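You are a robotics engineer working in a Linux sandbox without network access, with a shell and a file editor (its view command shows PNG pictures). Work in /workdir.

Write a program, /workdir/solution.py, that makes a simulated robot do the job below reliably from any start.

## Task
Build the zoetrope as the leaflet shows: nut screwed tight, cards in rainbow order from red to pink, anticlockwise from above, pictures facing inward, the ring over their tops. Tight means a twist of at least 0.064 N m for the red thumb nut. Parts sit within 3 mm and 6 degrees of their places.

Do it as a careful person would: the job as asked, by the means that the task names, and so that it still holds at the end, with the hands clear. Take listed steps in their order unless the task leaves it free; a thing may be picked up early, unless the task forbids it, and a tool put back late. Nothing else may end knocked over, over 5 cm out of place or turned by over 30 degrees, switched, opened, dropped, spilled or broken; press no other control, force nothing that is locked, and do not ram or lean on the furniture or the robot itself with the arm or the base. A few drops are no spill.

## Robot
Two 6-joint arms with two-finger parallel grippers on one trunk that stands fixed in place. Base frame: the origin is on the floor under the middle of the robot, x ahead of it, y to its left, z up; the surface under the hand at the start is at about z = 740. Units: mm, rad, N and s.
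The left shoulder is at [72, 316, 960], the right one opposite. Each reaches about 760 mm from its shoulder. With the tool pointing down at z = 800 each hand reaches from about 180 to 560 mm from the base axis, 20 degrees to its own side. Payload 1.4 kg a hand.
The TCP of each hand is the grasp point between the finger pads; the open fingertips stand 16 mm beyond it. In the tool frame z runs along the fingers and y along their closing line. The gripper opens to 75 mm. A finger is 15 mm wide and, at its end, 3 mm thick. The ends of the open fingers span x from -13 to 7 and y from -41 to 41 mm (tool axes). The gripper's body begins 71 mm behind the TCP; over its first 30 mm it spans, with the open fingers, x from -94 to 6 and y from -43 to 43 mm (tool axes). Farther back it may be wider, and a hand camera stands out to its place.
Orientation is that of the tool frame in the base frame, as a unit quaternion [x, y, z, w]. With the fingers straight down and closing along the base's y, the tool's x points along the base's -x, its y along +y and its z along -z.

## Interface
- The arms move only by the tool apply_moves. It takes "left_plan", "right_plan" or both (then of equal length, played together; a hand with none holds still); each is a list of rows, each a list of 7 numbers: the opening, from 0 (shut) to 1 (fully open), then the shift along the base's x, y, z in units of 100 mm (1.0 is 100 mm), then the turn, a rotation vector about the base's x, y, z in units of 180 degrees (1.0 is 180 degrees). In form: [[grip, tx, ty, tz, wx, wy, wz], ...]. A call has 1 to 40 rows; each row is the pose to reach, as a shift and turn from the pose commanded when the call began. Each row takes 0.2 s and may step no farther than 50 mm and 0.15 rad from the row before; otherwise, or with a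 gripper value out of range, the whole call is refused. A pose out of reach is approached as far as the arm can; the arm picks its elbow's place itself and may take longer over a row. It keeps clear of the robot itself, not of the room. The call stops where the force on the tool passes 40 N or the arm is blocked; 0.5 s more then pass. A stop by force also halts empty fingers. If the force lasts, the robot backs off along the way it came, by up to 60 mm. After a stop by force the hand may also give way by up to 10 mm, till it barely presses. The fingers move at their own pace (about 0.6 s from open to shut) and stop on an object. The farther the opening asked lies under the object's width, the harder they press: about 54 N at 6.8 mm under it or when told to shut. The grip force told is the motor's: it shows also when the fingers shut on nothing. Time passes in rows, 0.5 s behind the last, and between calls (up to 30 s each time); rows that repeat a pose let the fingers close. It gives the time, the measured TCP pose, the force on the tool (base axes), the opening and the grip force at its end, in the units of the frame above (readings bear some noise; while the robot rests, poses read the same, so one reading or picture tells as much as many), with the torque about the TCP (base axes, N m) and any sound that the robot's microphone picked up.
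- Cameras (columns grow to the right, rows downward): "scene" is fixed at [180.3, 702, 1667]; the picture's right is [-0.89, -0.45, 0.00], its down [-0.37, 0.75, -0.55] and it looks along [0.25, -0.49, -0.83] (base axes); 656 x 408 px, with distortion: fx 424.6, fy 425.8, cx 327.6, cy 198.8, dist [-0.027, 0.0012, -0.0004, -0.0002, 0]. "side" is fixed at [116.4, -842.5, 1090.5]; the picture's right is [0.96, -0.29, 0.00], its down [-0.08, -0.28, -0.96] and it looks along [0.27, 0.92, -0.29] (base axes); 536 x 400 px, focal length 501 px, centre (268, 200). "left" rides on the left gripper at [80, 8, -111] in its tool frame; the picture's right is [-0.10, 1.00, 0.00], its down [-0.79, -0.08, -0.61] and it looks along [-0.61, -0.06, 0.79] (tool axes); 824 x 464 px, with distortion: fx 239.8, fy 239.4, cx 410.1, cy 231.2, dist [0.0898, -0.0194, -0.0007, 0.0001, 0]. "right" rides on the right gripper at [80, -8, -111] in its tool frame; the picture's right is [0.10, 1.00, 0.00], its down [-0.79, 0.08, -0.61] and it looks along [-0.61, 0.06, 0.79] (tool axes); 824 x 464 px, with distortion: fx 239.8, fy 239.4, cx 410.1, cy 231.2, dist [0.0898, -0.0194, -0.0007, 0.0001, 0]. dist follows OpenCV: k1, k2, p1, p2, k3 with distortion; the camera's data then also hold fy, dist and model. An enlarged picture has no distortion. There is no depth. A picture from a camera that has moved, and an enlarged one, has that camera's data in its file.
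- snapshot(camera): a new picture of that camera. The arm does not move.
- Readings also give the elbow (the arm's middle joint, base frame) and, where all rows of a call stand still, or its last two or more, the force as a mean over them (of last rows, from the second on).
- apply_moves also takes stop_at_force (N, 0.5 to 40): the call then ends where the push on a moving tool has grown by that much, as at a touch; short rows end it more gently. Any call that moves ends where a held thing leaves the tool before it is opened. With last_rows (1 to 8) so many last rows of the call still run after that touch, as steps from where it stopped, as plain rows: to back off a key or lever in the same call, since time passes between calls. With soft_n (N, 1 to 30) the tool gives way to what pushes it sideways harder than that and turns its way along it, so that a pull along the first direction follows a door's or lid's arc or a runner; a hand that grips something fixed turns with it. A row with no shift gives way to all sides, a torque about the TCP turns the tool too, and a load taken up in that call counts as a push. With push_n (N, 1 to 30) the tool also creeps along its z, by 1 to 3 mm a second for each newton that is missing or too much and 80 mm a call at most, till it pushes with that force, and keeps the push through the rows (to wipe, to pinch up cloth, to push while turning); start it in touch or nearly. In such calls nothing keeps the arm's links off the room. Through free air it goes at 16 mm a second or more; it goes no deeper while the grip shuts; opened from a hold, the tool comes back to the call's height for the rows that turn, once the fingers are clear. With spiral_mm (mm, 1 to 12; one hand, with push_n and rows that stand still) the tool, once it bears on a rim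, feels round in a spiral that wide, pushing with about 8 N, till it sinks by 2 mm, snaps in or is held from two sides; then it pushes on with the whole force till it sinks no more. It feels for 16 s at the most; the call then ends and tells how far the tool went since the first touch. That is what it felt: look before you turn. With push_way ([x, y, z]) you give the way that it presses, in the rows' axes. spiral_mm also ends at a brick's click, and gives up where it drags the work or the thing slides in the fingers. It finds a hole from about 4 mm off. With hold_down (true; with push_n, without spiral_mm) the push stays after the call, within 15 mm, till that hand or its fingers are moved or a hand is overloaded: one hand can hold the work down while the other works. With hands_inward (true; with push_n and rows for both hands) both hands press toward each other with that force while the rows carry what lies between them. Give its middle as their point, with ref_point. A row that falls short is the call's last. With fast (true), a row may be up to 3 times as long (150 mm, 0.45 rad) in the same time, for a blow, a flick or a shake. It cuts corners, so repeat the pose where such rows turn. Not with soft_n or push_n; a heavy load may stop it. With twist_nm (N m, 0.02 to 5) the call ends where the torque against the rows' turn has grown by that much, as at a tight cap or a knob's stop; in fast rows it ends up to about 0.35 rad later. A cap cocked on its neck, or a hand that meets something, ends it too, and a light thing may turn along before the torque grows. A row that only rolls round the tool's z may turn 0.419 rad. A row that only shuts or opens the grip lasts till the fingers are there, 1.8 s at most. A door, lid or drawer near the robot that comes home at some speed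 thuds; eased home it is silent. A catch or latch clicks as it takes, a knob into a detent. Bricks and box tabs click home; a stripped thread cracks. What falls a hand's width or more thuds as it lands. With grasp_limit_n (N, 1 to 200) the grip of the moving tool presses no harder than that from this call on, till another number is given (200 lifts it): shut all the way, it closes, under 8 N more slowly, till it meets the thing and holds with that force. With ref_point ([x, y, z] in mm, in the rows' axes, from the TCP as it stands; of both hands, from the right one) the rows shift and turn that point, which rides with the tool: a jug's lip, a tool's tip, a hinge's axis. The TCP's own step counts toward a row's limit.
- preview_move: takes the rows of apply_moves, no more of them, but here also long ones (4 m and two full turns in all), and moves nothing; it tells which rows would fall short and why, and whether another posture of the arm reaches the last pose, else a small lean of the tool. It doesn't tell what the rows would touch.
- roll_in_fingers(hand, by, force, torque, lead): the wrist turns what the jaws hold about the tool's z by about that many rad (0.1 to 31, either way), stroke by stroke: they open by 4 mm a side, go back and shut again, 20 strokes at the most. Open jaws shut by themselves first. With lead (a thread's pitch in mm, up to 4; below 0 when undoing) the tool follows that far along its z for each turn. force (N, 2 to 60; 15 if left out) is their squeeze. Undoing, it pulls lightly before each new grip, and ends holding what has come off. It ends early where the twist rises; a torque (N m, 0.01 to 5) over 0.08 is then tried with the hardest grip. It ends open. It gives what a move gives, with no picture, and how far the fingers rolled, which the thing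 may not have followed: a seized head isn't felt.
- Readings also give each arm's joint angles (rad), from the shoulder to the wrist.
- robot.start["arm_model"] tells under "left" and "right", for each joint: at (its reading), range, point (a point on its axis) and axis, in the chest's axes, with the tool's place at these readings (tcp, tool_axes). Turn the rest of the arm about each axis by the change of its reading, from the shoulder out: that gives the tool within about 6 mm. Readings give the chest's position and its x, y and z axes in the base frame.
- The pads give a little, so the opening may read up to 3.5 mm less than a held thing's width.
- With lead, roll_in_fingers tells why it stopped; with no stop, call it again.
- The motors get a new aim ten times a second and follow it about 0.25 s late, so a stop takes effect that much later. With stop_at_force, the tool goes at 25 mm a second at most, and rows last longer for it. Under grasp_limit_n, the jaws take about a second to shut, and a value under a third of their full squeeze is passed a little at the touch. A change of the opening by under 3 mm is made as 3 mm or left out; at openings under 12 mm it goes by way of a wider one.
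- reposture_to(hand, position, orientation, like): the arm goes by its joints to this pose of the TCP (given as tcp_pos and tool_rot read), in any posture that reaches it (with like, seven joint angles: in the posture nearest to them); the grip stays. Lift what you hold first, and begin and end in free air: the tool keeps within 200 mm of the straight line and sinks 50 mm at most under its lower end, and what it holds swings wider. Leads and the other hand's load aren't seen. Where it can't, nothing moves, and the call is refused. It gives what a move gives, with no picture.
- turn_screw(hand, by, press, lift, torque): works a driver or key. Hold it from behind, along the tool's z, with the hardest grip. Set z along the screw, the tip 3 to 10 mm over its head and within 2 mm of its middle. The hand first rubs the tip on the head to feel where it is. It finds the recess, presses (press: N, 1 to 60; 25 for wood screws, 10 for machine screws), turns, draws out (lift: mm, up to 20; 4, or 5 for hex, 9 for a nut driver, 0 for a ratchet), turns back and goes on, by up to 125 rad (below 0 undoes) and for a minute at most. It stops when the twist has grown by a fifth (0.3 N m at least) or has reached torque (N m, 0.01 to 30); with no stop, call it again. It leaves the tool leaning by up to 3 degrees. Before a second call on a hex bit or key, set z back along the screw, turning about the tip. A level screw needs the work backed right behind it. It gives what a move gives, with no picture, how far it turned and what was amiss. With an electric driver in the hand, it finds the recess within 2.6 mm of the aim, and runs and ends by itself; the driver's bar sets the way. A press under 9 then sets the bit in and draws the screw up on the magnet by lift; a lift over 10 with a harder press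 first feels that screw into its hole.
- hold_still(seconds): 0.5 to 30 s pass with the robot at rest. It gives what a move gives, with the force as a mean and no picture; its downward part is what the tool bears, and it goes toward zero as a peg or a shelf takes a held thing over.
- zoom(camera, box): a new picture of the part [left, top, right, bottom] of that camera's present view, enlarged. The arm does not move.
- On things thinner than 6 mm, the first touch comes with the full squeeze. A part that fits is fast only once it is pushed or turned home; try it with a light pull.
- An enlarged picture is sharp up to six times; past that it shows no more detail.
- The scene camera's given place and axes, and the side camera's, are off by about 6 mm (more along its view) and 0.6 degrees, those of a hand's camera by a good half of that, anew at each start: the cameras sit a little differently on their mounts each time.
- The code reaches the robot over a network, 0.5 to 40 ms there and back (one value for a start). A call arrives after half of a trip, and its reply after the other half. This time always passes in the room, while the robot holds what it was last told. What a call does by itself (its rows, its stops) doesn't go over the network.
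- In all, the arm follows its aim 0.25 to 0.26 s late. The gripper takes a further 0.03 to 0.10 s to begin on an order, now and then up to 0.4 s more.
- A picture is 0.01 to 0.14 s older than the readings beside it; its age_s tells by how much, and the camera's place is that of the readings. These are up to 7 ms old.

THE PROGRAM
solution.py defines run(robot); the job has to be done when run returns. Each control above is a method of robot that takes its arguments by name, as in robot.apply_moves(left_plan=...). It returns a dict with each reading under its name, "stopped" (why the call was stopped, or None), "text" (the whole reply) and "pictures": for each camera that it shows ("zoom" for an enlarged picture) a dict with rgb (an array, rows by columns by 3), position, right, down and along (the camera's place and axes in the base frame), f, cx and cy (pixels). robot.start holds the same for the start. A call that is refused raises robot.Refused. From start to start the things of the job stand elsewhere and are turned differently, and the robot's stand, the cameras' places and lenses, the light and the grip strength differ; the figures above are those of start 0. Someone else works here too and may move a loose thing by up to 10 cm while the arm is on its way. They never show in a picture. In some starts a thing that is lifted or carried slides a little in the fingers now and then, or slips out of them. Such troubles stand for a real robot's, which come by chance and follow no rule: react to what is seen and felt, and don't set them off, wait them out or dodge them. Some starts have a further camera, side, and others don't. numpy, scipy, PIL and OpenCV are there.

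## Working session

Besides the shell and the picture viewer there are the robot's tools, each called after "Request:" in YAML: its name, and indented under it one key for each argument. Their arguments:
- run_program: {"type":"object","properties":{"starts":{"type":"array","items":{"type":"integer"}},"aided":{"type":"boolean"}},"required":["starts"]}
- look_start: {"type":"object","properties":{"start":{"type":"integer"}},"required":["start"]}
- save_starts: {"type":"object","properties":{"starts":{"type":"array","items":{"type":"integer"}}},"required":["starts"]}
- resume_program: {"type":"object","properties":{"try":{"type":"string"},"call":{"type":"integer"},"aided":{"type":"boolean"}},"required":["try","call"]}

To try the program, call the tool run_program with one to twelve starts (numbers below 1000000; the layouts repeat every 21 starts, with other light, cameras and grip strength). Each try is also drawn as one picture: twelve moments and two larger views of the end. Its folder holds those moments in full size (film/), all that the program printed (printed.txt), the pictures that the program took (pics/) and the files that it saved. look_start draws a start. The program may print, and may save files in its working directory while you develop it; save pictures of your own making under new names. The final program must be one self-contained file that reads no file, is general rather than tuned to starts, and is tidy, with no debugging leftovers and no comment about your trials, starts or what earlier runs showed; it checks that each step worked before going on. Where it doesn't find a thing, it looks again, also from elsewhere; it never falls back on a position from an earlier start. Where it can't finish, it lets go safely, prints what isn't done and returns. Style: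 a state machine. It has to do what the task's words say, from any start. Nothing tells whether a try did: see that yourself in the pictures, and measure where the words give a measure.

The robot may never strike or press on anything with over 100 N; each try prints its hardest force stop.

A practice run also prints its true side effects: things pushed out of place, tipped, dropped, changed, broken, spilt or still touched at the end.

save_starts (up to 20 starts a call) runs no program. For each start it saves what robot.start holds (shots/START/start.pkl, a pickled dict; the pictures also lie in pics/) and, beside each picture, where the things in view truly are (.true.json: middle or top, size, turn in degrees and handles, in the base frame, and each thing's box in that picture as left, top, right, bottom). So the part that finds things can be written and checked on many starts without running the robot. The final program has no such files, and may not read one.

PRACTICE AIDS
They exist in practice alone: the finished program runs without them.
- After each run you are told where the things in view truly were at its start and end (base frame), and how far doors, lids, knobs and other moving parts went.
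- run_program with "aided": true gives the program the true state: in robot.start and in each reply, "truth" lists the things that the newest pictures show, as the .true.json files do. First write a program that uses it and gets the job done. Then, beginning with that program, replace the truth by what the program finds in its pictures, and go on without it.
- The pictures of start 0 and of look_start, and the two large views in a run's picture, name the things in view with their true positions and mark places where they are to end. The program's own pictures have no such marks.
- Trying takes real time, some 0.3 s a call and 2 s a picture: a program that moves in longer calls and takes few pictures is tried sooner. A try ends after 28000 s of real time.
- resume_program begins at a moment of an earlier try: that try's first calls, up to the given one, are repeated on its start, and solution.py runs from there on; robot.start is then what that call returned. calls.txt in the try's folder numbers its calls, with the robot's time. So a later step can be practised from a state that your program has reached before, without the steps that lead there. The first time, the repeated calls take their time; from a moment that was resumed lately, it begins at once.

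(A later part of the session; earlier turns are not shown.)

```bash
cd /workdir; cat src/20_picture.py src/25_shapes.py; cat dev/main.py dev/rec.py dev/build.py
```

```text
# ---------------------------------------------------------------- pictures and edges

# Ways in which the colour changes when an outline is crossed outward. Weights that sum
# to zero act on logarithms, so shadows and colour casts do not show in them.
LIGHTER = np.array([1, 1, 1]) / 3
WARMER = np.array([1.0, 0, -1])
LESS_RED = np.array([-1.0, 1, 0])
WIDEST_VIEW = 1.8


class Picture:
    """A picture from a hand camera, with its lens and its pose."""

    def __init__(self, data):
        self.image = cv2.GaussianBlur(data["rgb"].astype(np.float32), (0, 0), 0.7)
        self.height, self.width = self.image.shape[:2]
        self.read_pose = frame(data["position"], nearest_rotation([data[k] for k in ("right", "down", "along")]).T)
        self.focal = np.array([data["f"], data.get("fy", data["f"])])
        self.centre = np.array([data["cx"], data["cy"]]) - 0.5
        self.distortion = data.get("dist", [0] * 5)

    def locate(self):
        """Works out the true pose and what the hand hides, by the arm's present calibration."""
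        in_tool = self.arm.camera_in_tool()
        self.tool = self.arm.tool(self.joints)
        self.pose = self.tool @ in_tool
        self.blind, self.screens = [], []
        for corners in finger_corners(self.opening) + [body_corners(self.opening)]:
            seen = carry(inverse(in_tool), corners)
            self.blind.append(Hull(seen[:, :2] / seen[:, 2:]))

    def screened_by(self, things, subject=None):
        """Leaves out from now on what these things hide. The subject's main body hides nothing."""
        self.screens = [(solid, inverse(thing.pose) @ self.pose) for thing in things
                        for solid in thing.kind.solids[thing.kind.bodies if thing is subject else 0:]]
        return self

    def pixels(self, seen):
        """Pixel positions of points in the camera's frame."""
        depth = np.maximum(seen[..., 2], 1.0)
        x, y = seen[..., 0] / depth, seen[..., 1] / depth
        k1, k2, p1, p2, k3 = self.distortion
        r2 = x * x + y * y
        capped = np.minimum(r2, WIDEST_VIEW ** 2)
        gain = 1 + capped * (k1 + capped * (k2 + capped * k3))
        bent = [x * gain + 2 * p1 * x * y + p2 * (r2 + 2 * x * x), y * gain + p1 * (r2 + 2 * y * y) + 2 * p2 * x * y]
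        return np.stack(bent, -1) * self.focal + self.centre

    def pixel_of(self, point):
        return self.pixels(carry(inverse(self.pose), point))

    def on_table(self, pixel, z=TABLE + 8):
        """The point at a height that shows at a pixel."""
        slopes = np.zeros(2)
        for _ in range(20):
            slopes += (pixel - self.pixels(np.r_[slopes, 1] * 100)) / self.focal * 0.8
        ray = self.pose[:3, :3] @ np.r_[slopes, 1]
        return self.pose[:3, 3] + ray * (z - self.pose[2, 3]) / min(ray[2], -0.05)

    def shows(self, seen, margin=0.015):
        """Which points in the camera's frame are in the picture and not behind the hand."""
        slopes = seen[..., :2] / np.maximum(seen[..., 2:], 1.0)
        pixels = self.pixels(seen)
        shown = (seen[..., 2] > 20) & (np.linalg.norm(slopes, axis=-1) < WIDEST_VIEW)
        shown &= ((pixels > 3) & (pixels < (self.width - 4, self.height - 4))).all(-1)
        for hull in self.blind if margin is not None else []:
            shown &= hull.distance(slopes) > margin
        for solid, camera in self.screens:
            shown &= ~solid.hides(camera[:3, 3], carry(camera, seen), 1.2)
        return shown

    def sample(self, pixels):
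        grid = pixels.reshape(len(pixels), -1, 2).astype(np.float32)
        colours = cv2.remap(self.image, grid, None, cv2.INTER_LINEAR, borderMode=cv2.BORDER_REPLICATE)
        return colours.reshape(*pixels.shape[:-1], 3)

    def colours(self, points):
        """Logarithmic colours at points of the room, and which of them are in view."""
        seen = carry(inverse(self.pose), points)
        return np.log(self.sample(self.pixels(seen)) + 6), self.shows(seen)

    def edge_offsets(self, pixels, normals, change, reach):
        """Distance to the best edge along each normal, and that edge's strength."""
        places = np.arange(-reach - 1.5, reach + 1.51, 0.5)
        across = pixels[:, None] + places[None, :, None] * normals[:, None]
        along = (normals[:, ::-1] * (1, -1))[:, None]
        profile = sum(self.sample(across + k * along) for k in (-1, 0, 1)) / 3
        if abs(change.sum()) < 1e-6:
            signal = np.log(profile + 10) @ change
        else:
            signal = profile @ change
            signal /= np.abs(signal).max(1, keepdims=True) + 10
        slope, places = (signal[:, 3:] - signal[:, :-3]) / 1.5, (places[3:] + places[:-3]) / 2
        before, peak, after = slope[:, :-2], slope[:, 1:-1], slope[:, 2:]
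        strength = np.where((peak >= before) & (peak >= after), peak, 0)
        offsets = places[1:-1] + 0.25 * (before - after) / np.minimum(before - 2 * peak + after, -1e-9)
        best = np.arange(len(pixels)), np.argmax(strength * np.exp(-0.5 * (places[1:-1] / (1.2 * reach)) ** 2), 1)
        return offsets[best], strength[best]


class Outline:
    """Points on an edge of a thing, their tangents, a point on the inner side, and the colour change."""

    def __init__(self, points, tangents, inner, change):
        self.points, self.change = np.array(points, float), change
        self.tangents = np.broadcast_to(np.array(tangents, float), self.points.shape)
        self.inner = np.broadcast_to(np.array(inner, float), self.points.shape)

    def only(self, keep):
        return Outline(self.points[keep], self.tangents[keep], self.inner[keep], self.change)


def joined(outlines):
    parts = [np.vstack([getattr(o, key) for o in outlines]) for key in ("points", "tangents", "inner")]
    return Outline(*parts, outlines[0].change)


def segment(start, end, count, inner, change, margin=0.1):
    start, end = np.array(start, float), np.array(end, float)
    shares = np.linspace(margin, 1 - margin, count)[:, None] if count > 1 else np.array([[0.5]])
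    return Outline(start + shares * (end - start), (end - start) / np.linalg.norm(end - start), inner, change)


def ring_points(radius, z, count, phase=0.0):
    angles = phase + (np.arange(count) + 0.5) * 2 * math.pi / count
    return np.c_[radius * np.cos(angles), radius * np.sin(angles), np.broadcast_to(z, count)]


def circle(radius, z, count, change):
    points = ring_points(radius, z, count)
    return Outline(points, np.cross(UP, points) / radius, (0, 0, z), change)


def turned(profile, eye, count, change):
    """Contour of a turned shape. Its profile runs up the outside, as corners (radius, z)."""
    profile, parts = np.array(profile, float), []
    spokes = ring_points(1, 0, count, heading(eye))
    runs = np.diff(profile, axis=0)
    normals = [run[1] * spokes - run[0] * UP for run in runs / np.linalg.norm(runs, axis=1)[:, None]]
    for (radius, z), before, after in zip(profile[1:], normals, normals[1:]):
        points = radius * spokes + z * UP
        on_contour = ((eye - points) * before).sum(1) * ((eye - points) * after).sum(1) < 0
        parts.append(Outline(points, np.cross(UP, spokes), points - before - after, change).only(on_contour))
    return joined(parts)


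def box_contour(size, eye, counts, change, odd_face=None):
    """Contour of a box that stands on the origin, leaving out a face of another colour."""
    half = np.array(size) / 2
    middle, parts = half * UP, []
    faces = {(axis, side): side * half[axis] * np.eye(3)[axis] for axis in range(3) for side in (-1, 1)}
    shown = [(axis, side) for axis, side in faces
             if side * (eye - middle)[axis] > half[axis] and (axis, side) != odd_face]
    for face, other in itertools.product(shown, faces):
        if other not in shown and other[0] != face[0]:
            axis = 3 - face[0] - other[0]
            point, run = middle + faces[face] + faces[other], faces[axis, 1]
            parts.append(segment(point - run, point + run, counts[axis], middle + faces[face], change,
                                 0.05 if half[axis] > 5 else 0.35))
    return joined(parts)


class Sighting:
    """Points of one thing, and the lines in one picture on which they were seen."""

    def __init__(self, picture, points, targets, normals, expected=0):
        self.picture, self.expected = picture, expected
        self.points, self.targets, self.normals = points, targets, normals

    @classmethod
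    def of_edges(cls, picture, in_camera, outlines, reach, margin=0.015):
        found, expected = [(np.zeros((0, 3)), np.zeros((0, 2)), np.zeros((0, 2)))], 0
        for outline in outlines(inverse(in_camera)[:3, 3]):
            outline = outline.only(picture.shows(carry(in_camera, outline.points), margin))
            if not len(outline.points):
                continue
            expected += len(outline.points)
            pixels, ahead, inner = (picture.pixels(carry(in_camera, p)) for p in (
                outline.points, outline.points + 0.2 * outline.tangents, outline.inner))
            normals = (ahead - pixels)[:, ::-1] * (1, -1)
            normals /= np.linalg.norm(normals, axis=1)[:, None] + 1e-9
            normals *= np.sign(((pixels - inner) * normals).sum(1))[:, None]
            offsets, strength = picture.edge_offsets(pixels, normals, outline.change, reach)
            keep = strength > 0.018
            found.append((outline.points[keep], (pixels + offsets[:, None] * normals)[keep], normals[keep]))
        return cls(picture, *(np.vstack(part) for part in zip(*found)), expected)

    @classmethod
    def of_middle(cls, picture, pixel):
        return cls(picture, np.array([8 * UP] * 2), np.array([pixel] * 2), np.eye(2))

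    def misses(self, in_camera, shift=0.0):
        return ((self.picture.pixels(carry(in_camera, self.points) + shift) - self.targets) * self.normals).sum(1)

    def normal_equations(self, in_camera, tolerance):
        """Robust least squares for a small motion of the thing in its own frame."""
        misses = self.misses(in_camera)
        slopes = np.stack([self.misses(in_camera, 0.05 * in_camera[:3, k]) - misses for k in range(3)], 1) / 0.05
        jacobian = np.c_[slopes, np.cross(self.points, slopes)]
        weights = 1 / (1 + (misses / tolerance) ** 2) ** 2 / (1 + len(misses) / 30) / max(0.4, tolerance / 2) ** 2
        return jacobian.T @ (jacobian * weights[:, None]), jacobian.T @ (misses * weights)

    def pulled(self, in_camera, step, prior, tolerances):
        """The small motion of the thing that suits the lines best, starting from `step`."""
        for tolerance in tolerances:
            matrix, vector = self.normal_equations(in_camera @ nudge(step), tolerance)
            step = step - np.linalg.solve(matrix + prior, vector + prior @ step)
        return step

    def hits(self, in_camera, within):
        return int((np.abs(self.misses(in_camera)) < within).sum())


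def firmness(spread, pivot):
    """Weights against small motions of a thing whose pose is good to `spread` at a point of it."""
    scaled = into_frame(frame(pivot)) / np.array(spread, float)[:, None]
    return scaled.T @ scaled


class Fit:
    """Pose of a thing by its edges, from a guess that is good to `spread` along the thing's axes.

    The edges are sought within `reach` mm of the guess, then of places round it. `share` is
    the part of them that was met.
    """

    def __init__(self, picture, guess, outlines, spread, reach, margin=0.015, camera=None, pivot=(0, 0, 0)):
        in_camera = inverse(picture.pose if camera is None else camera) @ guess
        middle = np.vstack([outline.points for outline in outlines(inverse(in_camera)[:3, 3])]).mean(0)
        scale = picture.focal[0] / np.linalg.norm(carry(in_camera, middle))
        prior, self.share = firmness(spread, pivot), -1.0
        for start in [np.zeros(3), *ring_points(reach, 0, 8, math.pi / 8)]:
            step = np.r_[start @ in_camera[:3, :3], 0, 0, 0]
            for pixels in np.geomspace(max(3.0, reach * scale * (0.6 if start.any() else 1)), 2.5, 5):
                sighting = Sighting.of_edges(picture, in_camera @ nudge(step), outlines, pixels, margin)
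                step = sighting.pulled(in_camera, step, prior, (pixels, pixels / 2, pixels / 3))
            share = sighting.hits(in_camera @ nudge(step), max(1.2, 0.3 * scale)) / max(8, sighting.expected)
            if share > self.share + 0.08:
                self.pose, self.step, self.share = guess @ nudge(step), step, share
            if self.share > 0.85:
                break


def finger_outlines(opening):
    """Contour of both fingers as their own camera sees them."""
    parts = []
    for side in (-1, 1):
        def at(x, thick, z):
            return x, side * (opening / 2 + thick), z
        runs = [(at(5.44, 0.6, TIP), at(5.44, 2.2, TIP), 3), (at(5.44, 2.78, TIP), at(5.37, 7.67, -11.2), 10),
                (at(5.37, 7.67, -11.2), at(5.45, 21.73, -45), 8), (at(4.5, 0, TIP), at(-6, 0, 15.9), 5),
                (at(-7.05, 0, 15.87), at(-30.3, 0.52, -12), 10)]
        parts += [segment(a, b, count, at(0, 2, -5), LIGHTER) for a, b, count in runs]
    return lambda eye: [joined(parts)]


# ---------------------------------------------------------------- the parts' shapes
# Each part's frame has its origin under its middle and z up. A card's picture faces its y.

SLOT_APOTHEM, SLOT_LENGTH, SLOT_WIDTH, SLOT_DEPTH, DISC_TOP = 67.1, 46.6, 3.2, 15.0, 17.9
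RACK_SIZE, RACK_SLOTS, RACK_FLOOR, RACK_PLAY = (270.0, 50.0, 18.0), (-99.0, -33.0, 33.0, 99.0), 5.0, 7 * DEG
CARD_SIZE = (46.0, 2.75, 85.0)
SPINDLE_TIP = 115.0


def stand_outlines(eye):
    return [turned([(0, 0), (60.8, 0), (62, 1.2), (62, 12.4), (60.8, 13.6), (14, 28)], eye, 48, -WARMER)]


def turntable_outlines(eye):
    return [turned([(0, 0), (76, 0), (77, 1), (77, 16.8), (75.9, 17.9), (0, 17.9)], eye, 48, WARMER)]


def slot_pose(index):
    """A slot's mouth in the turntable's frame, turned as its card is to stand."""
    return upright(0, 0, DISC_TOP, index * math.pi / 4) @ upright(SLOT_APOTHEM, 0, 0, math.pi / 2)


def slot_outlines(indices):
    corners = np.array([(-1, -1, 0), (1, -1, 0), (1, 1, 0), (-1, 1, 0)]) * (SLOT_LENGTH / 2, SLOT_WIDTH / 2, 0)
    outline = joined([segment(*carry(slot_pose(index), corners[[i, i - 1]]), (2, 8)[i % 2], slot_pose(index)[:3, 3],
                              LIGHTER, (0.35, 0.04)[i % 2]) for index in indices for i in range(4)])
    return lambda eye: [outline]


def ring_outlines(eye):
    return [turned([(68, 0), (79, 0), (79.5, 0.5), (79.5, 15), (78.5, 16), (59.5, 16), (58.6, 15.1), (58.6, 0),
                    (68, 0)], eye, 48, LIGHTER)]


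def collar_outlines(eye):
    return [turned([(0, 0), (10.1, 0), (10.75, 0.65), (10.75, 11.35), (10.1, 12), (0, 12)], eye, 24, -WARMER)]


def nut_outlines(eye):
    return [turned([(0, 4.7), (13.35, 4.7), (13.35, 12.9), (12.65, 14), (0, 14)], eye, 64, LESS_RED)]


def rack_outlines(eye):
    return [box_contour(RACK_SIZE, eye, (16, 4, 2), -WARMER)]


def card_outlines(change):
    return lambda eye: [box_contour(CARD_SIZE, eye, (10, 3, 16), change, (1, 1))]


def drum(*profile):
    """A convex turned shape, given its corners as (radius, z)."""
    return Hull(np.vstack([ring_points(1.02 * radius, z, 16) for radius, z in profile]))


def block(length, width, height):
    return Hull(box_corners((-length / 2, length / 2), (-width / 2, width / 2), (0, height)))


def hoop(inner, outer, height):
    """A ring as convex pieces."""
    rims = [ring_points(radius, z, 12) for radius in (inner, 1.03 * outer) for z in (0, height)]
    return [Hull([rim[i - k] for rim in rims for k in (0, 1)]) for i in range(12)]


def lathe(*profile):
    """Points on a turned shape, given its corners as (radius, z)."""
    points = []
    for start, end in zip(profile, profile[1:]):
        for radius, z in np.linspace(start, end, 2 + int(math.dist(start, end) / 8)):
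            points.append(ring_points(radius, z, max(6, int(radius))))
    return np.vstack(points)


def slab(length, width, height):
    """Points on the top and the sides of a box that stands on the origin."""
    spans = [np.linspace(low, high, 2 + int((high - low) / 8))
             for low, high in ((-length / 2, length / 2), (-width / 2, width / 2), (0, height))]
    points = box_corners(*spans)
    return points[(np.abs(points) >= np.array([length / 2, width / 2, height]) - 0.01).any(1)]


class Kind:
    """How a kind of thing looks and how it is held.

    The first `bodies` of its solids carry its outlines. The fingers close on `width`,
    with their tips at the height `floor`.
    """

    def __init__(self, material, radii, outlines, surface, solids, width=0.0, floor=0.0, bodies=1):
        self.material, (self.inner, self.outer) = material, radii
        self.outlines, self.surface, self.solids, self.bodies = outlines, surface, solids, bodies
        self.width, self.floor = width, floor
        self.height = surface[:, 2].max()
        self.corners = np.vstack([solid.corners for solid in solids])


KINDS = {
    "stand": Kind("wood", (0, 62), stand_outlines,
                  lathe((62, 0), (62, 13), (14, 28), (14, 40), (4, 40), (4, SPINDLE_TIP)),
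                  [drum((62, 0), (62, 13), (14, 28)), drum((14, 28), (14, 40)), drum((4, 40), (4, SPINDLE_TIP))],
                  8, 75),
    "turntable": Kind("white", (0, 77), turntable_outlines, lathe((77, 0), (77, 18), (16, 18), (16, 40), (4, 40)),
                      [drum((77, 0), (77, 18)), drum((16, 18), (16, 40))], 32, 22),
    "ring": Kind("black", (58, 80), ring_outlines, lathe((58, 0), (58, 16), (80, 16), (80, 0)),
                 hoop(58, 80, 16), 21, 3, bodies=12),
    "collar": Kind("brass", (3, 11), collar_outlines, lathe((11, 0), (11, 12), (4, 12)),
                   [drum((11, 0), (11, 12))], 22, 3),
    "nut": Kind("red", (0, 14), nut_outlines, lathe((9, 0), (14, 4), (14, 14), (3, 14)),
                [drum((9, 0), (14, 4), (14, 14))], 28, 4),
    "rack": Kind("wood", (0, 137), rack_outlines, slab(*RACK_SIZE), [block(*RACK_SIZE)]),
    "card": Kind(None, (0, 23), None, slab(*CARD_SIZE), [block(*CARD_SIZE)], 3, 65),
}


class Thing:
    """A thing and its pose. The things of one `group` stand on each other and move as one."""

    def __init__(self, name, pose):
        self.name, self.kind, self.pose = name, KINDS[name], pose
        self.label, self.colour, self.group = name, None, [self]

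    @property
    def place(self):
        return self.pose[:3, 3]

    @property
    def resting(self):
        """Its pose, with its group set upright on the table."""
        return level(self.pose, TABLE + self.place[2] - self.group[0].place[2])

    @property
    def surface(self):
        return carry(self.pose, self.kind.surface)

    def move_to(self, pose):
        motion = pose @ inverse(self.pose)
        for member in self.group:
            member.pose = motion @ member.pose

    def leave(self):
        if self is not self.group[0]:
            self.group.remove(self)
            self.group = [self]

    def join(self, other, pose):
        """Comes to stand on another thing, at a pose in that one's frame."""
        self.leave()
        self.pose, self.group = other.pose @ pose, other.group
        self.group.append(self)

# ---- development driver
import time as _time, sys as _sys
STOP_AT=None; EXPERIMENT=None
def _instrument(robot):
    fi=Fit.__init__
    def fit(s,picture,guess,outlines,spread,reach,*a,**k):
        fi(s,picture,guess,outlines,spread,reach,*a,**k)
        who=_sys._getframe(1).f_code.co_name
        if who=='fit_card': return
        if who in('fit_slots',): return print('   [%d] fit slots share %.2f at'%(robot.n,s.share),s.pose[:3,3],'yaw %.1f'%(heading(s.pose[:3,0])/DEG))
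        print('   [%d] fit %s %s step'%(robot.n,who,getattr(outlines,'__qualname__','').split('_')[0]),s.step[:3],s.step[3:]/DEG,'share %.2f'%s.share,'at',s.pose[:3,3])
    Fit.__init__=fit
    fc=fit_card
    def card(picture,c,guess,*a):
        pose,share=fc(picture,c,guess,*a); d=difference(np.eye(4),inverse(guess@frame(a[2]))@pose@frame(a[2]))
        print('   [%d] fit %s %s step'%(robot.n,_sys._getframe(1).f_code.co_name,c.colour),d[:3],d[3:]/DEG,'share %.2f'%share)
        return pose,share
    globals()['fit_card']=card
    def d(x):
        if isinstance(x,Thing): return x.label
        if isinstance(x,Arm): return x.name
        if isinstance(x,Grasp): return '%s %s tilt%.0f lean%.0f'%(x.arm.name,x.thing.label,math.acos(min(1,-x.hold[2,2]))/DEG,x.lean/DEG)
        if isinstance(x,np.ndarray) and x.shape==(4,4): return 'tilt%.0f'%(math.acos(min(1,-x[2,2]))/DEG) if x[2,2]<0 else 'pose'
        return str(np.round(x,2)) if x is not None and np.size(x)<7 else str(x) if x is None else ''
    def trace(cls,name,head=True):
        f=getattr(cls,name)
        def g(s,*a,**k):
            if head: print(' [%d t=%.0f] %s('%(robot.n,robot.t,name)+', '.join(d(x) for x in a)+')')
            r=f(s,*a,**k)
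            arm=getattr(s,'arm',None)
            if isinstance(r,(bool,np.bool_,float)) or name in('ring_miss','card_corners','hover'):
                print('  [%d] %s ->'%(robot.n,name),d(r if not isinstance(r,np.ndarray) else r.ravel()),'lag',difference(arm.aimed,arm.pose)[:3] if arm else '')
            return r
        setattr(cls,name,g)
    for n in('pick','put','drag','find_again','bring','haul','push'): trace(Workshop,n)
    for n in('hover','aim_card','spin_by'): trace(Job,n)
    for n in('let_down','take_in','nut_height','stroke','enter_slot','ring_miss','thread_holds','card_corners'): trace(Job,n,False)
    def state(name):
        f=getattr(Job,name)
        def g(s):
            t=_time.process_time()
            try: r=f(s)
            except Trouble:
                print('!! TROUBLE at call',robot.n); raise
            s.state=r; checkpoint(robot,s,'next: %s (cpu %.0f)'%(r,_time.process_time()-t))
            if name=='survey':
                for x in s.shop.things: print('   ',x.label,x.place)
            return 'done' if r==STOP_AT else r
        setattr(Job,name,g)
    for n in 'survey recover find_part check_part place_stand mount_collar mount_turntable start_nut reach_nut tighten_nut take_card insert_card spin_turntable haul_rack return_rack fit_ring lift_ring'.split(): state(n)
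def run(robot):
    robot=Recorder(robot,CHECKPOINT[0] if CHECKPOINT else 0)
    _instrument(robot)
    job=thaw(CHECKPOINT[1],robot) if CHECKPOINT else Job(robot)
    try:
        job.run()
        if EXPERIMENT: EXPERIMENT(job,robot)
    except Exception:
        import traceback
        tb=traceback.format_exc(); print(' '+tb); _bi.print('CRASH', ' | '.join(l.strip() for l in tb.split('\n')[-5:] if l.strip(' ~^'))[:300])
    finally: robot.dump()


# ---- development recorder
import pickle as _pk, base64 as _b64, zlib as _zl, io as _io
np.set_printoptions(precision=2, suppress=True, linewidth=170)
import builtins as _bi
_TR=[]
def print(*a,loud=False,**k):
    line=' '.join(str(x) for x in a)
    if not _TR: _TR.append(open('trace.txt','w'))
    _TR[0].write(line+'\n'); _TR[0].flush()
    if loud or not line.startswith((' ','==','!!')): _bi.print(line[:170])
class Recorder:
    def __init__(s,robot,n=0):
        s._r=robot; s.start=robot.start; s.Refused=robot.Refused; s.log=[]; s.n=n; s.truth=[]; s.t=0; s.note(robot.start)
    def note(s,r):
        if r.get('truth'): s.truth=r['truth']
    def __getattr__(s,name):
        if name.startswith('__'): raise AttributeError(name)
        f=getattr(s._r,name)
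        def call(**kw):
            r=f(**kw); s.n+=1; s.note(r)
            if r.get('stopped'):
                print('   [call %d] STOPPED'%s.n,r['stopped'])
                pass
            extra=[l for l in r.get('text','').split('\n') if name not in('zoom','snapshot') and not l.startswith(('left_','right_','t:','chest','stopped in row','stops so far','left joints allow','right joints allow'))]
            if extra: print('   [call %d %s]'%(s.n,name),' / '.join(extra)[:400])
            s.log.append((name,kw,{k:(v if k!='pictures' else {c:{a:b for a,b in p.items() if a!='rgb'} for c,p in v.items()}) for k,v in r.items()}))
            if 't' in r: s.t=r['t']
            return r
        return call
    def dump(s):
        _pk.dump(({k:v for k,v in s.start.items()},s.log),open('calls.pkl','wb'))
def _classes():
    return {k:v for k,v in globals().items() if isinstance(v,type)}
def freeze(obj):
    """plain-data copy of the program's objects"""
    memo={}; C={v:k for k,v in _classes().items()}
    def go(o):
        if isinstance(o,Recorder): return ('#robot',)
        if isinstance(o,Kind): return ('#kind',[k for k,v in KINDS.items() if v is o][0])
        if type(o) in C:
            if id(o) in memo: return ('#ref',id(o))
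            memo[id(o)]=1
            return ('#obj',id(o),C[type(o)],{k:go(v) for k,v in o.__dict__.items() if k not in('image','reply','blind','screens') and not callable(v)})
        if isinstance(o,(list,tuple,set)): return ('#seq',type(o).__name__,[go(v) for v in o])
        if isinstance(o,collections.Counter): return ('#val',o)
        if isinstance(o,dict): return ('#dict',[(go(k),go(v)) for k,v in o.items()])
        return ('#val',o)
    return _pk.dumps(go(obj))
def thaw(blob,robot):
    memo={}; C=_classes()
    def go(t):
        if t[0]=='#robot': return robot
        if t[0]=='#kind': return KINDS[t[1]]
        if t[0]=='#ref': return memo[t[1]]
        if t[0]=='#obj':
            o=memo[t[1]]=C[t[2]].__new__(C[t[2]])
            for k,v in t[3].items(): setattr(o,k,go(v))
            return o
        if t[0]=='#seq': return {'list':list,'tuple':tuple,'set':set}[t[1]](go(v) for v in t[2])
        if t[0]=='#dict': return {go(k):go(v) for k,v in t[1]}
        return t[1]
    return go(_pk.loads(blob))
def checkpoint(robot,obj,label):
    open('ck_%04d.pkl'%robot.n,'wb').write(freeze(obj)); print('== checkpoint %d t=%.0f %s'%(robot.n,robot.t,label))
CHECKPOINT=None
STRICT=False
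"""build.py script.py [checkpoint file] -> solution.py"""
import sys,glob,base64,zlib,os,re
os.chdir('/workdir')
s='\n\n'.join(open(f).read() for f in sorted(glob.glob('src/*.py')))+open('dev/rec.py').read()
if len(sys.argv)>2 and sys.argv[2]!='-':
    n=int(re.findall(r'ck_(\d+)',sys.argv[2])[0])
    s+='CHECKPOINT=(%d,_zl.decompress(_b64.b64decode(%r)))\n'%(n,base64.b64encode(zlib.compress(open(sys.argv[2],'rb').read())))
s+=(open('dev/main.py').read() if '/y' in sys.argv[1] else '')+open(sys.argv[1]).read()
if len(sys.argv)>3: s+='STOP_AT=%r\n'%sys.argv[3]
compile(s,'solution.py','exec'); open('solution.py','w').write(s); print(len(s.split('\n')),'lines')
```

```bash
cd /workdir; cat src/30_chart.py src/40_calibration.py; cat dev/off.py; cat tmp/s8.py; python3 dev/calls.py runs/037_start17 36 45
```

```text
# ---------------------------------------------------------------- finding things by colour

CELL = 3.0
GRID = np.stack(np.broadcast_arrays(np.arange(240, 830, CELL)[:, None], np.arange(-560, 800, CELL), TABLE + 8), -1)
# From logarithms of red, green and blue to a tone: red over green, green over blue, brightness.
TO_TONE = np.array([[1, -1, 0], [0, 1, -1], [1 / 3, 1 / 3, 1 / 3]]).T
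# Tones of the materials against the table's: lower and upper bounds.
MATERIALS = {
    "table": ((-0.05, -0.09, -0.8), (0.06, 0.09, 0.5)),
    "wood": ((0.14, 0.10, -0.8), (0.42, 0.48, 0.6)),
    "brass": ((0.04, 0.42, -1.6), (0.42, 2.5, 0.6)),
    "red": ((0.55, -0.6, -1.6), (2.5, 0.2, 0.5)),
    "white": ((-0.2, -0.36, -0.6), (-0.05, -0.13, 0.9)),
    "black": ((-0.25, -0.55, -3.0), (0.02, -0.12, -0.65)),
}


def table_tone(tones, start):
    """The commonest tone near a first guess."""
    centre = np.array(start[:2])
    for width in (0.15, 0.1, 0.06, 0.04, 0.03):
        weights = np.exp(-0.5 * ((tones[:, :2] - centre) ** 2).sum(1) / width ** 2) + 1e-12
        centre = weights @ tones[:, :2] / weights.sum()
    return np.r_[centre, np.percentile(tones[weights >= 0.5 * weights.max(), 2], 60)]


def is_made_of(material, tones):
    low, high = MATERIALS[material]
    return ((tones > low) & (tones < high)).all(-1)


def annulus(inner, outer):
    span = np.arange(-math.ceil(outer / CELL), math.ceil(outer / CELL) + 1) * CELL
    radii = np.hypot(span[:, None], span)
    return ((radii >= inner) & (radii <= outer)).astype(np.float32)


def peaks(score, least, spacing):
    """Places and heights of the highest separate peaks."""
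    score, found = score.copy(), []
    while score.max() > least and len(found) < 6:
        place = GRID[np.unravel_index(score.argmax(), score.shape)]
        distances = np.linalg.norm(GRID - place, axis=-1)
        top = (distances < spacing / 2) & (score > 0.92 * score.max())
        found.append((GRID[top].mean(0), float(score.max())))
        score[distances < spacing] = 0
    return found


class Chart:
    """A picture laid flat on the table, sorted by material."""

    def __init__(self, picture, height=0.0):
        colours, self.shown = picture.colours(GRID + height * UP)
        self.tones = colours @ TO_TONE
        middle = self.shown & (GRID[..., 0] > 320) & (GRID[..., 0] < 640)
        rays = picture.pose[:3, 3] - GRID
        self.steepness = (rays[..., 2] / np.linalg.norm(rays, axis=-1)) ** 4
        if middle.sum() > 300:
            picture.arm.table_tone = table_tone(self.tones[middle][::3], picture.arm.table_tone)
        self.tones -= picture.arm.table_tone

    def share(self, material, kernel):
        """The material's share under a kernel, and how much of the kernel is in view."""
        kernel = kernel / kernel.sum()
        matter = (is_made_of(material, self.tones) & self.shown).astype(np.float32)
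        total, seen = (cv2.filter2D(m, -1, kernel, borderType=cv2.BORDER_CONSTANT)
                       for m in (matter, self.shown.astype(np.float32)))
        return total / np.maximum(seen, 0.05), seen

    def find(self, kind, least, bare=True):
        """Where a round thing lies, on the bare table or among others."""
        material, inner, outer = kind.material, kind.inner, kind.outer
        inside, seen = self.share(material, annulus(inner, outer))
        around, around_seen = self.share("table", annulus(outer + 12, outer + 24))
        beyond = self.share(material, annulus(outer + 2, outer + 14))[0]
        score = (inside - beyond) * (np.clip(around / 0.6, 0, 1) ** 2 if bare else 1)
        score *= np.clip(seen / 0.7, 0, 1) * np.clip(around_seen / 0.5, 0, 1)
        return peaks(score, least, max(24.0, 1.5 * outer))


def table_room(pictures, things):
    """For each cell, how far it is from the table's edge and from whatever else is on it but the things."""
    charts = [Chart(picture, -8.0) for picture in pictures]
    weights = [chart.shown * chart.steepness for chart in charts]
    bare = sum(w * is_made_of("table", chart.tones) for w, chart in zip(weights, charts)) > 0.4 * sum(weights) + 1e-3
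    bare = cv2.morphologyEx(bare.astype(np.uint8), cv2.MORPH_OPEN, np.ones((5, 5), np.uint8))
    _, labels, sizes, _ = cv2.connectedComponentsWithStats(bare)
    main = np.argwhere((sizes[:, cv2.CC_STAT_AREA] > 1500)[labels] & (bare > 0))
    top = cv2.fillConvexPoly(np.zeros_like(bare), cv2.convexHull(main[:, ::-1].astype(np.int32)), 1)
    for thing in things:
        local = np.abs(carry(inverse(thing.pose), GRID)[..., :2])
        if thing.name == "rack":
            bare |= (local < np.array(RACK_SIZE[:2]) / 2 + 45).all(-1)
        else:
            bare |= np.linalg.norm(local, axis=-1) < thing.kind.outer + 25
    usable = cv2.morphologyEx(bare, cv2.MORPH_CLOSE, np.ones((9, 9), np.uint8)) & top
    return cv2.distanceTransform(np.pad(usable, 1), cv2.DIST_L2, 5)[1:-1, 1:-1] * CELL


# ---------------------------------------------------------------- telling the cards apart

# The cards in rainbow order, with their tones against white.
RAINBOW = {"red": (1.1, 0.13), "orange": (0.64, 1.07), "yellow": (0.21, 1.3), "green": (-0.59, 0.68),
           "teal": (-0.87, 0.0), "blue": (-0.3, -0.55), "purple": (0.5, -0.75), "pink": (0.5, -0.2)}
WHITE = np.array([-0.1, -0.22])
FACE = box_corners(np.arange(-15, 16, 3), (0,), np.arange(21, 80, 2))


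def read_face(card, pictures, things):
    """A card's tone, and a number that is above zero if its picture faces its y."""
    readings, weights = [np.zeros(3)], [1e-9]
    for picture in pictures:
        colours, shown = picture.screened_by(things, card).colours(carry(card.pose, FACE))
        if shown.mean() > 0.9:
            eye = carry(inverse(card.pose), picture.pose[:3, 3]) - FACE.mean(0)
            tones = (colours[shown] @ TO_TONE - picture.arm.table_tone)[:, :2] - WHITE
            strength = np.linalg.norm(tones, axis=1)
            pictured = np.median(strength) < 0.55 * np.percentile(strength, 96)
            side = np.sign(eye[1]) * (1 if pictured else -1)
            readings.append(np.r_[tones[strength >= np.percentile(strength, 93)].mean(0), side])
            weights.append((1e5 * abs(eye[1]) / np.linalg.norm(eye) ** 3) ** 3)
    reading = np.average(readings, 0, weights)
    return reading[:2], reading[2]


def name_cards(cards, pictures, things):
    """Gives each card its colour and turns its frame to its picture."""
    tones, sides = zip(*(read_face(card, pictures, things) for card in cards))
    misses = np.linalg.norm(np.array(tones)[:, None] - np.array(list(RAINBOW.values())), axis=-1)
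    for index, choice in zip(*linear_sum_assignment(misses ** 2)):
        card, colour = cards[index], list(RAINBOW)[choice]
        if misses[index, choice] > 0.6 * np.linalg.norm(RAINBOW[colour]) or abs(sides[index]) < 0.3:
            raise Trouble(f"the {colour} card is not clearly seen")
        card.colour, card.label = colour, colour + " card"
        card.pose = card.pose @ upright(0, 0, 0, 0 if sides[index] > 0 else math.pi)


def card_change(colour):
    """How the colour changes from a card to the pale things behind it."""
    change = np.linalg.solve(TO_TONE.T, np.r_[np.array([0.1, 0.15]) - RAINBOW[colour], 0])
    return 1.2 * change / np.linalg.norm(change)


# ---------------------------------------------------------------- a card seen edge on

def first_step(picture, pixels, change, least):
    """The first sharp change of colour along a line of pixels half a pixel apart, or None."""
    across = (pixels[-1] - pixels[0])[::-1] * (1, -1) / math.dist(pixels[-1], pixels[0])
    profile = np.log(picture.sample(pixels[:, None] + np.outer((-2, 0, 2), across)).mean(1) + 25)
    sharp = (profile[10:-6] - profile[6:-10]) / 2 - (profile[16:] - profile[:-16]) / 8
    strength = np.linalg.norm(sharp, axis=1) if change is None else sharp @ change
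    strong = np.flatnonzero(strength > max(least, (0.99 if change is LIGHTER else 0.5) * strength.max()))
    if not len(strong):
        return None
    peak = strong[0] + np.argmax(strength[strong[0]:strong[0] + 12])
    weights = np.clip(strength - 0.6 * strength[peak], 0, None) * (np.abs(np.arange(len(strength)) - peak) < 4)
    return weights @ pixels[8:-8] / weights.sum()


def card_corners(picture, pose, change):
    """Where the narrow side of a card begins, where it bends into the top, and where the top ends."""
    in_camera = inverse(picture.pose) @ pose
    side, half, top = math.copysign(1, inverse(in_camera)[0, 3]), CARD_SIZE[0] / 2, CARD_SIZE[2]
    runs = [([(half, 28), (half, 0), (half, -34)], change, 0.015),
            ([(half, top - 22), (half, top), (half - 14, top)], LIGHTER, 0.005),
            ([(16 - half, top), (-half, top), (-18 - half, top)], None, 0.04)]
    found = [(np.zeros((0, 3)), np.zeros((0, 2)), np.zeros((0, 2)))]
    for run, sign, least in runs:
        points = np.array([(side * x, 0, z) for x, z in run])
        start, corner, end = picture.pixels(carry(in_camera, points))
        pixels = np.vstack([np.linspace(a, b, max(12, int(2 * math.dist(a, b))), endpoint=False)
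                            for a, b in ((start, corner), (corner, end))])
        target = first_step(picture, pixels, sign, least)
        if target is not None and picture.shows(carry(in_camera, points[1:2]), None)[0]:
            found.append((points[1:2], target[None], (end - start)[None] / math.dist(start, end)))
    return Sighting(picture, *(np.vstack(part) for part in zip(*found)))


def fit_card(picture, card, guess, across, within, pivot):
    """Pose of a card by its long edges and its corners, and the share of the edges that was met.

    `across` is the spread of its shift across its plane and of its lean and turn, `within`
    that of its shift along its width and height and of its turn in its plane.
    """
    change, spread = card_change(card.colour), (1e-3, across[0], 1e-3, across[1], 1e-5, across[2])
    pose = Fit(picture, guess, card_outlines(change), spread, 5, 0.005, pivot=pivot).pose
    prior = firmness((within[0], 1e-3, within[1], 1e-5, within[2], 1e-5), pivot)
    step = card_corners(picture, pose, change).pulled(inverse(picture.pose) @ pose, np.zeros(6), prior, (60, 30, 12, 5, 2, 1))
    fit = Fit(picture, pose @ nudge(step), card_outlines(change), spread, 2, 0.005, pivot=pivot)
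    return fit.pose, fit.share
# ---------------------------------------------------------------- calibration

# How far a single view may stray from the calibrated arm.
VIEW_SPREAD = np.r_[[0.7] * 3, [0.15 * DEG] * 3]
ROUND_PARTS = {"stand": 1, "turntable": 1, "ring": 1, "nut": 1, "collar": 2}


class Adjustment:
    """Fits both arms' faults and the things' places on the table to many pictures at once."""

    def __init__(self, arms, pictures):
        self.arms, self.pictures = arms, pictures
        self.strays = np.zeros((len(pictures), 6))
        self.slopes = [self.fault_slopes(picture) for picture in pictures]

    @staticmethod
    def camera(picture, faults=None):
        return picture.arm.tool(picture.joints, faults) @ picture.arm.camera_in_tool(faults)

    def fault_slopes(self, picture):
        back, size = inverse(self.camera(picture)), FAULT_SPREAD * 0.01
        moved = [back @ self.camera(picture, picture.arm.faults + change) for change in np.diag(size)]
        return np.array([difference(np.eye(4), pose) for pose in moved]).T / size

    def relocate(self):
        for picture, stray in zip(self.pictures, self.strays):
            picture.locate()
            picture.pose = picture.pose @ nudge(stray)

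    def improve(self, things, sightings, tolerance):
        """One step of robust least squares on sightings given as (picture, thing, sighting)."""
        count = len(FAULT_SPREAD)
        spread = np.r_[np.tile(FAULT_SPREAD, 2), np.tile(VIEW_SPREAD, len(self.pictures)),
                       np.ravel([(100, 100, 0.1 if thing.name == "rack" else 1e-4) for thing in things])]
        state = np.r_[self.arms[0].faults, self.arms[1].faults, self.strays.ravel(), np.zeros(3 * len(things))]
        matrix, vector = np.diag(1 / spread ** 2), state / spread ** 2
        first_thing = 2 * count + self.strays.size
        for view, index, sighting in sightings:
            picture = self.pictures[view]
            in_camera = inverse(picture.pose) @ things[index].pose
            a, b = sighting.normal_equations(in_camera, tolerance)
            by_camera = -into_frame(in_camera)
            slopes = np.c_[by_camera @ self.slopes[view], by_camera, np.eye(6)[:, [0, 1, 5]]]
            terms = np.r_[self.arms.index(picture.arm) * count + np.arange(count),
                          2 * count + 6 * view + np.arange(6), first_thing + 3 * index + np.arange(3)]
            matrix[np.ix_(terms, terms)] += slopes.T @ a @ slopes
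            vector[terms] += slopes.T @ b
        state = state - np.linalg.solve(matrix, vector)
        self.arms[0].faults, self.arms[1].faults = state[:count], state[count:2 * count]
        self.strays = state[2 * count:first_thing].reshape(-1, 6)
        for thing, (x, y, yaw) in zip(things, state[first_thing:].reshape(-1, 3)):
            thing.pose = thing.pose @ upright(x, y, 0, yaw)
        self.relocate()

    def fit_edges(self, things, reaches):
        """Tells, for each thing, how many of its edge points were met."""
        for reach in reaches:
            sightings = []
            for (view, picture), (index, thing) in itertools.product(enumerate(self.pictures), enumerate(things)):
                sighting = Sighting.of_edges(picture, inverse(picture.pose) @ thing.pose, thing.kind.outlines, reach)
                if len(sighting.points) >= max(6, 0.4 * sighting.expected):
                    sightings.append((view, index, sighting))
            for tolerance in (reach / 1.5, reach / 3):
                self.improve(things, sightings, tolerance)
        hits = np.zeros(len(things))
        for view, index, sighting in sightings:
            hits[index] += sighting.hits(inverse(self.pictures[view].pose) @ things[index].pose, 1.0)
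        return hits


def clusters(spots, radius):
    """Middles and weights of the groups among (place, score) pairs, the best first."""
    spots, groups = list(spots), []
    while spots:
        places, weights = np.array([p for p, _ in spots]), np.array([s for _, s in spots]) ** 3
        near = np.linalg.norm(places[:, None] - places, axis=-1) < radius
        members = near[np.argmax(near @ weights)]
        groups.append((np.average(places[members], 0, weights[members]), weights[members].sum()))
        spots = [spot for spot, taken in zip(spots, members) if not taken]
    return groups


def find_racks(charts, stand):
    """The long wooden bars."""
    weights = [chart.shown * chart.steepness for chart in charts]
    votes = [is_made_of("wood", chart.tones) * 1.0 - is_made_of("table", chart.tones) for chart in charts]
    evidence = (sum(w * v for w, v in zip(weights, votes)) / (sum(weights) + 0.05)).astype(np.float32)
    evidence[np.linalg.norm(GRID - stand.place, axis=-1) < 75] = -1
    span = np.arange(-54, 55) * CELL
    angles, scores = np.arange(0, 180, 3) * DEG, []
    for angle in angles:
        along = np.abs(span[:, None] * math.cos(angle) + span * math.sin(angle))
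        across = np.abs(span * math.cos(angle) - span[:, None] * math.sin(angle))
        inside, rim = (along < 135) & (across < 25), (along < 155) & (across < 40)
        kernel = (inside * 2.0 - rim) / inside.sum()
        scores.append(cv2.filter2D(evidence, -1, kernel.astype(np.float32), borderType=cv2.BORDER_CONSTANT))
    best, turned = np.max(scores, 0), np.argmax(scores, 0)
    racks = []
    while len(racks) < 2 and best.max() > 0.5:
        index = np.unravel_index(best.argmax(), best.shape)
        racks.append(Thing("rack", upright(*GRID[index][:2], TABLE, angles[turned[index]])))
        local = np.abs(carry(inverse(racks[-1].pose), GRID))
        best[(local[..., 0] < 220) & (local[..., 1] < 50)] = 0
    return racks


def calibrate(arms, pictures):
    """Calibrates both arms on the things that the pictures show, and returns those things."""
    adjustment = Adjustment(arms, pictures)
    charts = [Chart(picture) for picture in pictures]
    things, sightings = [], []
    for name in ("stand", "turntable", "ring", "nut"):
        spots = [(view, *spot) for view, chart in enumerate(charts) for spot in chart.find(KINDS[name], 0.4)[:1]]
        for middle, _ in clusters([spot[1:] for spot in spots], 90)[:1]:
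            sightings += [(view, len(things), Sighting.of_middle(pictures[view], pictures[view].pixel_of(place)))
                          for view, place, _ in spots if apart(place, middle) < 130]
            things.append(Thing(name, upright(*middle[:2])))
    for tolerance in (40, 25, 15, 10, 7, 5, 4):
        adjustment.improve(things, sightings, tolerance)
    adjustment.fit_edges(things, (14, 9, 6))
    charts, things = [Chart(picture) for picture in pictures], []
    for name, count in ROUND_PARTS.items():
        spots = [spot for chart in charts for spot in chart.find(KINDS[name], 0.55)]
        things += [Thing(name, upright(*middle[:2])) for middle, _ in clusters(spots, 20)[:count]]
    if things and things[0].name == "stand":
        things += find_racks(charts, things[0])
    hits = adjustment.fit_edges(things, (8, 5, 3, 2))
    return [thing for thing, count in zip(things, hits) if count >= 12]


def calibrate_fingers(arm, picture):
    """Finds where the camera sits against the fingers."""
    fit = Fit(picture, np.eye(4), finger_outlines(picture.opening), [3.0] * 3 + [1e-4] * 3, 6, None,
              arm.camera_in_tool())
    if fit.share > 0.4:
        arm.camera_shift = arm.camera_shift - fit.pose[:3, 3]
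    return fit.share > 0.4
"""offline harness: loads src and a recorded run"""
import sys,glob,pickle,os,json,time,numpy as np,cv2
sys.path.insert(0,'/workdir/dev')
from kin import layout
for _f in sorted(glob.glob('/workdir/src/*.py')):
    exec(compile(open(_f).read(),_f,'exec'),globals())
np.set_printoptions(precision=2,suppress=True,linewidth=170)
class Fake:
    def __init__(s,st): s.start=st
exec(open('/workdir/dev/rec.py').read()); del print
FILES={}
def load(d,ck=None):
    st,log=pickle.load(open(d+'/calls.pkl','rb'))
    r=Fake(st)
    if ck:
        global STATE
        STATE=thaw(open(ck,'rb').read(),r); B=getattr(STATE,'hands',STATE); arms={a.name:a for a in B.arms}; n0=int(ck.split('_')[-1][:-4])
    else: arms={n:Arm(r,n) for n in('left','right')}; n0=0
    pics={}; files=[f for f in sorted(glob.glob(d+'/pics/*.png'),key=lambda f:int(os.path.basename(f).split('_')[0])) if not os.path.basename(f).startswith('000_')]
    files=files[len(files)-sum(l[0] in('zoom','snapshot') for l in log):]
    for i,(name,kw,rep) in enumerate(log):
        if 'left_tcp_pos' in rep:
            for a in arms.values():
                if name not in('zoom','snapshot') : a.read(rep)
        if name in('zoom','snapshot'): f=files.pop(0)
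        if name in('zoom','snapshot'): FILES[i+1+n0]=f
        if name in('zoom','snapshot') and kw['camera'] in arms:
            key='zoom' if name=='zoom' else kw['camera']
            data=dict(rep['pictures'][key]); data['rgb']=cv2.imread(f)[...,::-1]
            p=arms[kw['camera']].placed(data); p.n=i+1+n0; p.zoom=name=='zoom'; pics[p.n]=p
    return arms,pics,log
def truth(s):
    out={}
    for t in layout(s%21): out.setdefault(t['name'],[]).append(t)
    return out
def overlay(p,items,scale=2,crop=None,gain=1.3,margin=0.015,reach=3,camera=None):
    """items: list of (pose, outlines)"""
    im=np.clip(p.image*gain,0,255).astype(np.uint8); im=cv2.resize(im,None,fx=scale,fy=scale,interpolation=cv2.INTER_CUBIC)
    allp=[]
    for pose,ol in items:
        ic=inverse(p.pose if camera is None else camera)@pose
        for o in ol(inverse(ic)[:3,3]):
            seen=carry(ic,o.points); px=p.pixels(seen)[p.shows(seen,margin)]; allp.append(px)
            for u in px: cv2.circle(im,tuple(((u+.5)*scale*16-8).round().astype(int)),20,(0,255,0),-1,cv2.LINE_AA,4)
        if reach:
            sg=Sighting.of_edges(p,ic,ol,reach,margin)
            for u in sg.targets: cv2.circle(im,tuple(((u+.5)*scale*16-8).round().astype(int)),14,(255,0,255),-1,cv2.LINE_AA,4)
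    if crop:
        px=np.vstack(allp)
        if len(px):
            lo=np.maximum(0,(px.min(0)-crop)*scale).astype(int); hi=((px.max(0)+crop)*scale).astype(int); im=im[lo[1]:hi[1],lo[0]:hi[0]]
    return im
def tile(ims,cols,path='/workdir/tmp/m.png',size=None):
    if size: ims=[cv2.resize(i,None,fx=min(size[0]/i.shape[1],size[1]/i.shape[0]),fy=min(size[0]/i.shape[1],size[1]/i.shape[0]),interpolation=cv2.INTER_AREA) for i in ims]
    h=max(i.shape[0] for i in ims); w=max(i.shape[1] for i in ims)
    ims=[np.pad(i,((0,h-i.shape[0]),(0,w-i.shape[1]),(0,0))) for i in ims]
    while len(ims)%cols: ims.append(ims[0]*0)
    cv2.imwrite(path,np.vstack([np.hstack(ims[i:i+cols]) for i in range(0,len(ims),cols)])[...,::-1])
def replay(d,ck):
    """job of a checkpoint, and the run's pictures located by its calibration"""
    d='/workdir/runs/'+d
    st,log=pickle.load(open(d+'/calls.pkl','rb'))
    job=thaw(open(d+'/ck_%04d.pkl'%ck,'rb').read(),Fake(st))
    arms,pics,log=load(d); job.hands=getattr(job,'shop',None) or job.hands; A={a.name:a for a in job.hands.arms}
    for p in pics.values(): p.arm=A[p.arm.name]; p.locate()
    return job,pics,log
import sys; sys.path.insert(0,'/workdir/dev')
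from off import *
job,pics,log=replay('037_start17',41); shop=job.shop
for a in shop.arms: print(a.faults[:6]/DEG,a.faults[6:9],a.faults[9:18]/DEG,a.faults[18:],a.camera_shift,a.table_tone)
for t in shop.things: print(t.label,t.place,'%.0f'%(heading(t.pose[:3,0])/DEG))
ns=[n for n in pics if n<=41]; print(ns)
ims=[]
for n in (3,6,8,10,39,41):
    p=pics[n]; p.screens=[]
    ims.append(overlay(p,[(t.pose,t.kind.outlines) for t in shop.things if t.kind.outlines],1,reach=0))
ims+= [overlay(pics[n],[(pics[n].tool,finger_outlines(pics[n].opening))],1,reach=0,margin=None) for n in (4,24)]
tile(ims,2)Traceback (most recent call last):
  File "/workdir/dev/calls.py", line 3, in <module>
    st,log=pickle.load(open('runs/%s/calls.pkl'%sys.argv[1],'rb'))
                       ~~~~^^^^^^^^^^^^^^^^^^^^^^^^^^^^^^^^^^^^^^
FileNotFoundError: [Errno 2] No such file or directory: 'runs/runs/037_start17/calls.pkl'
```

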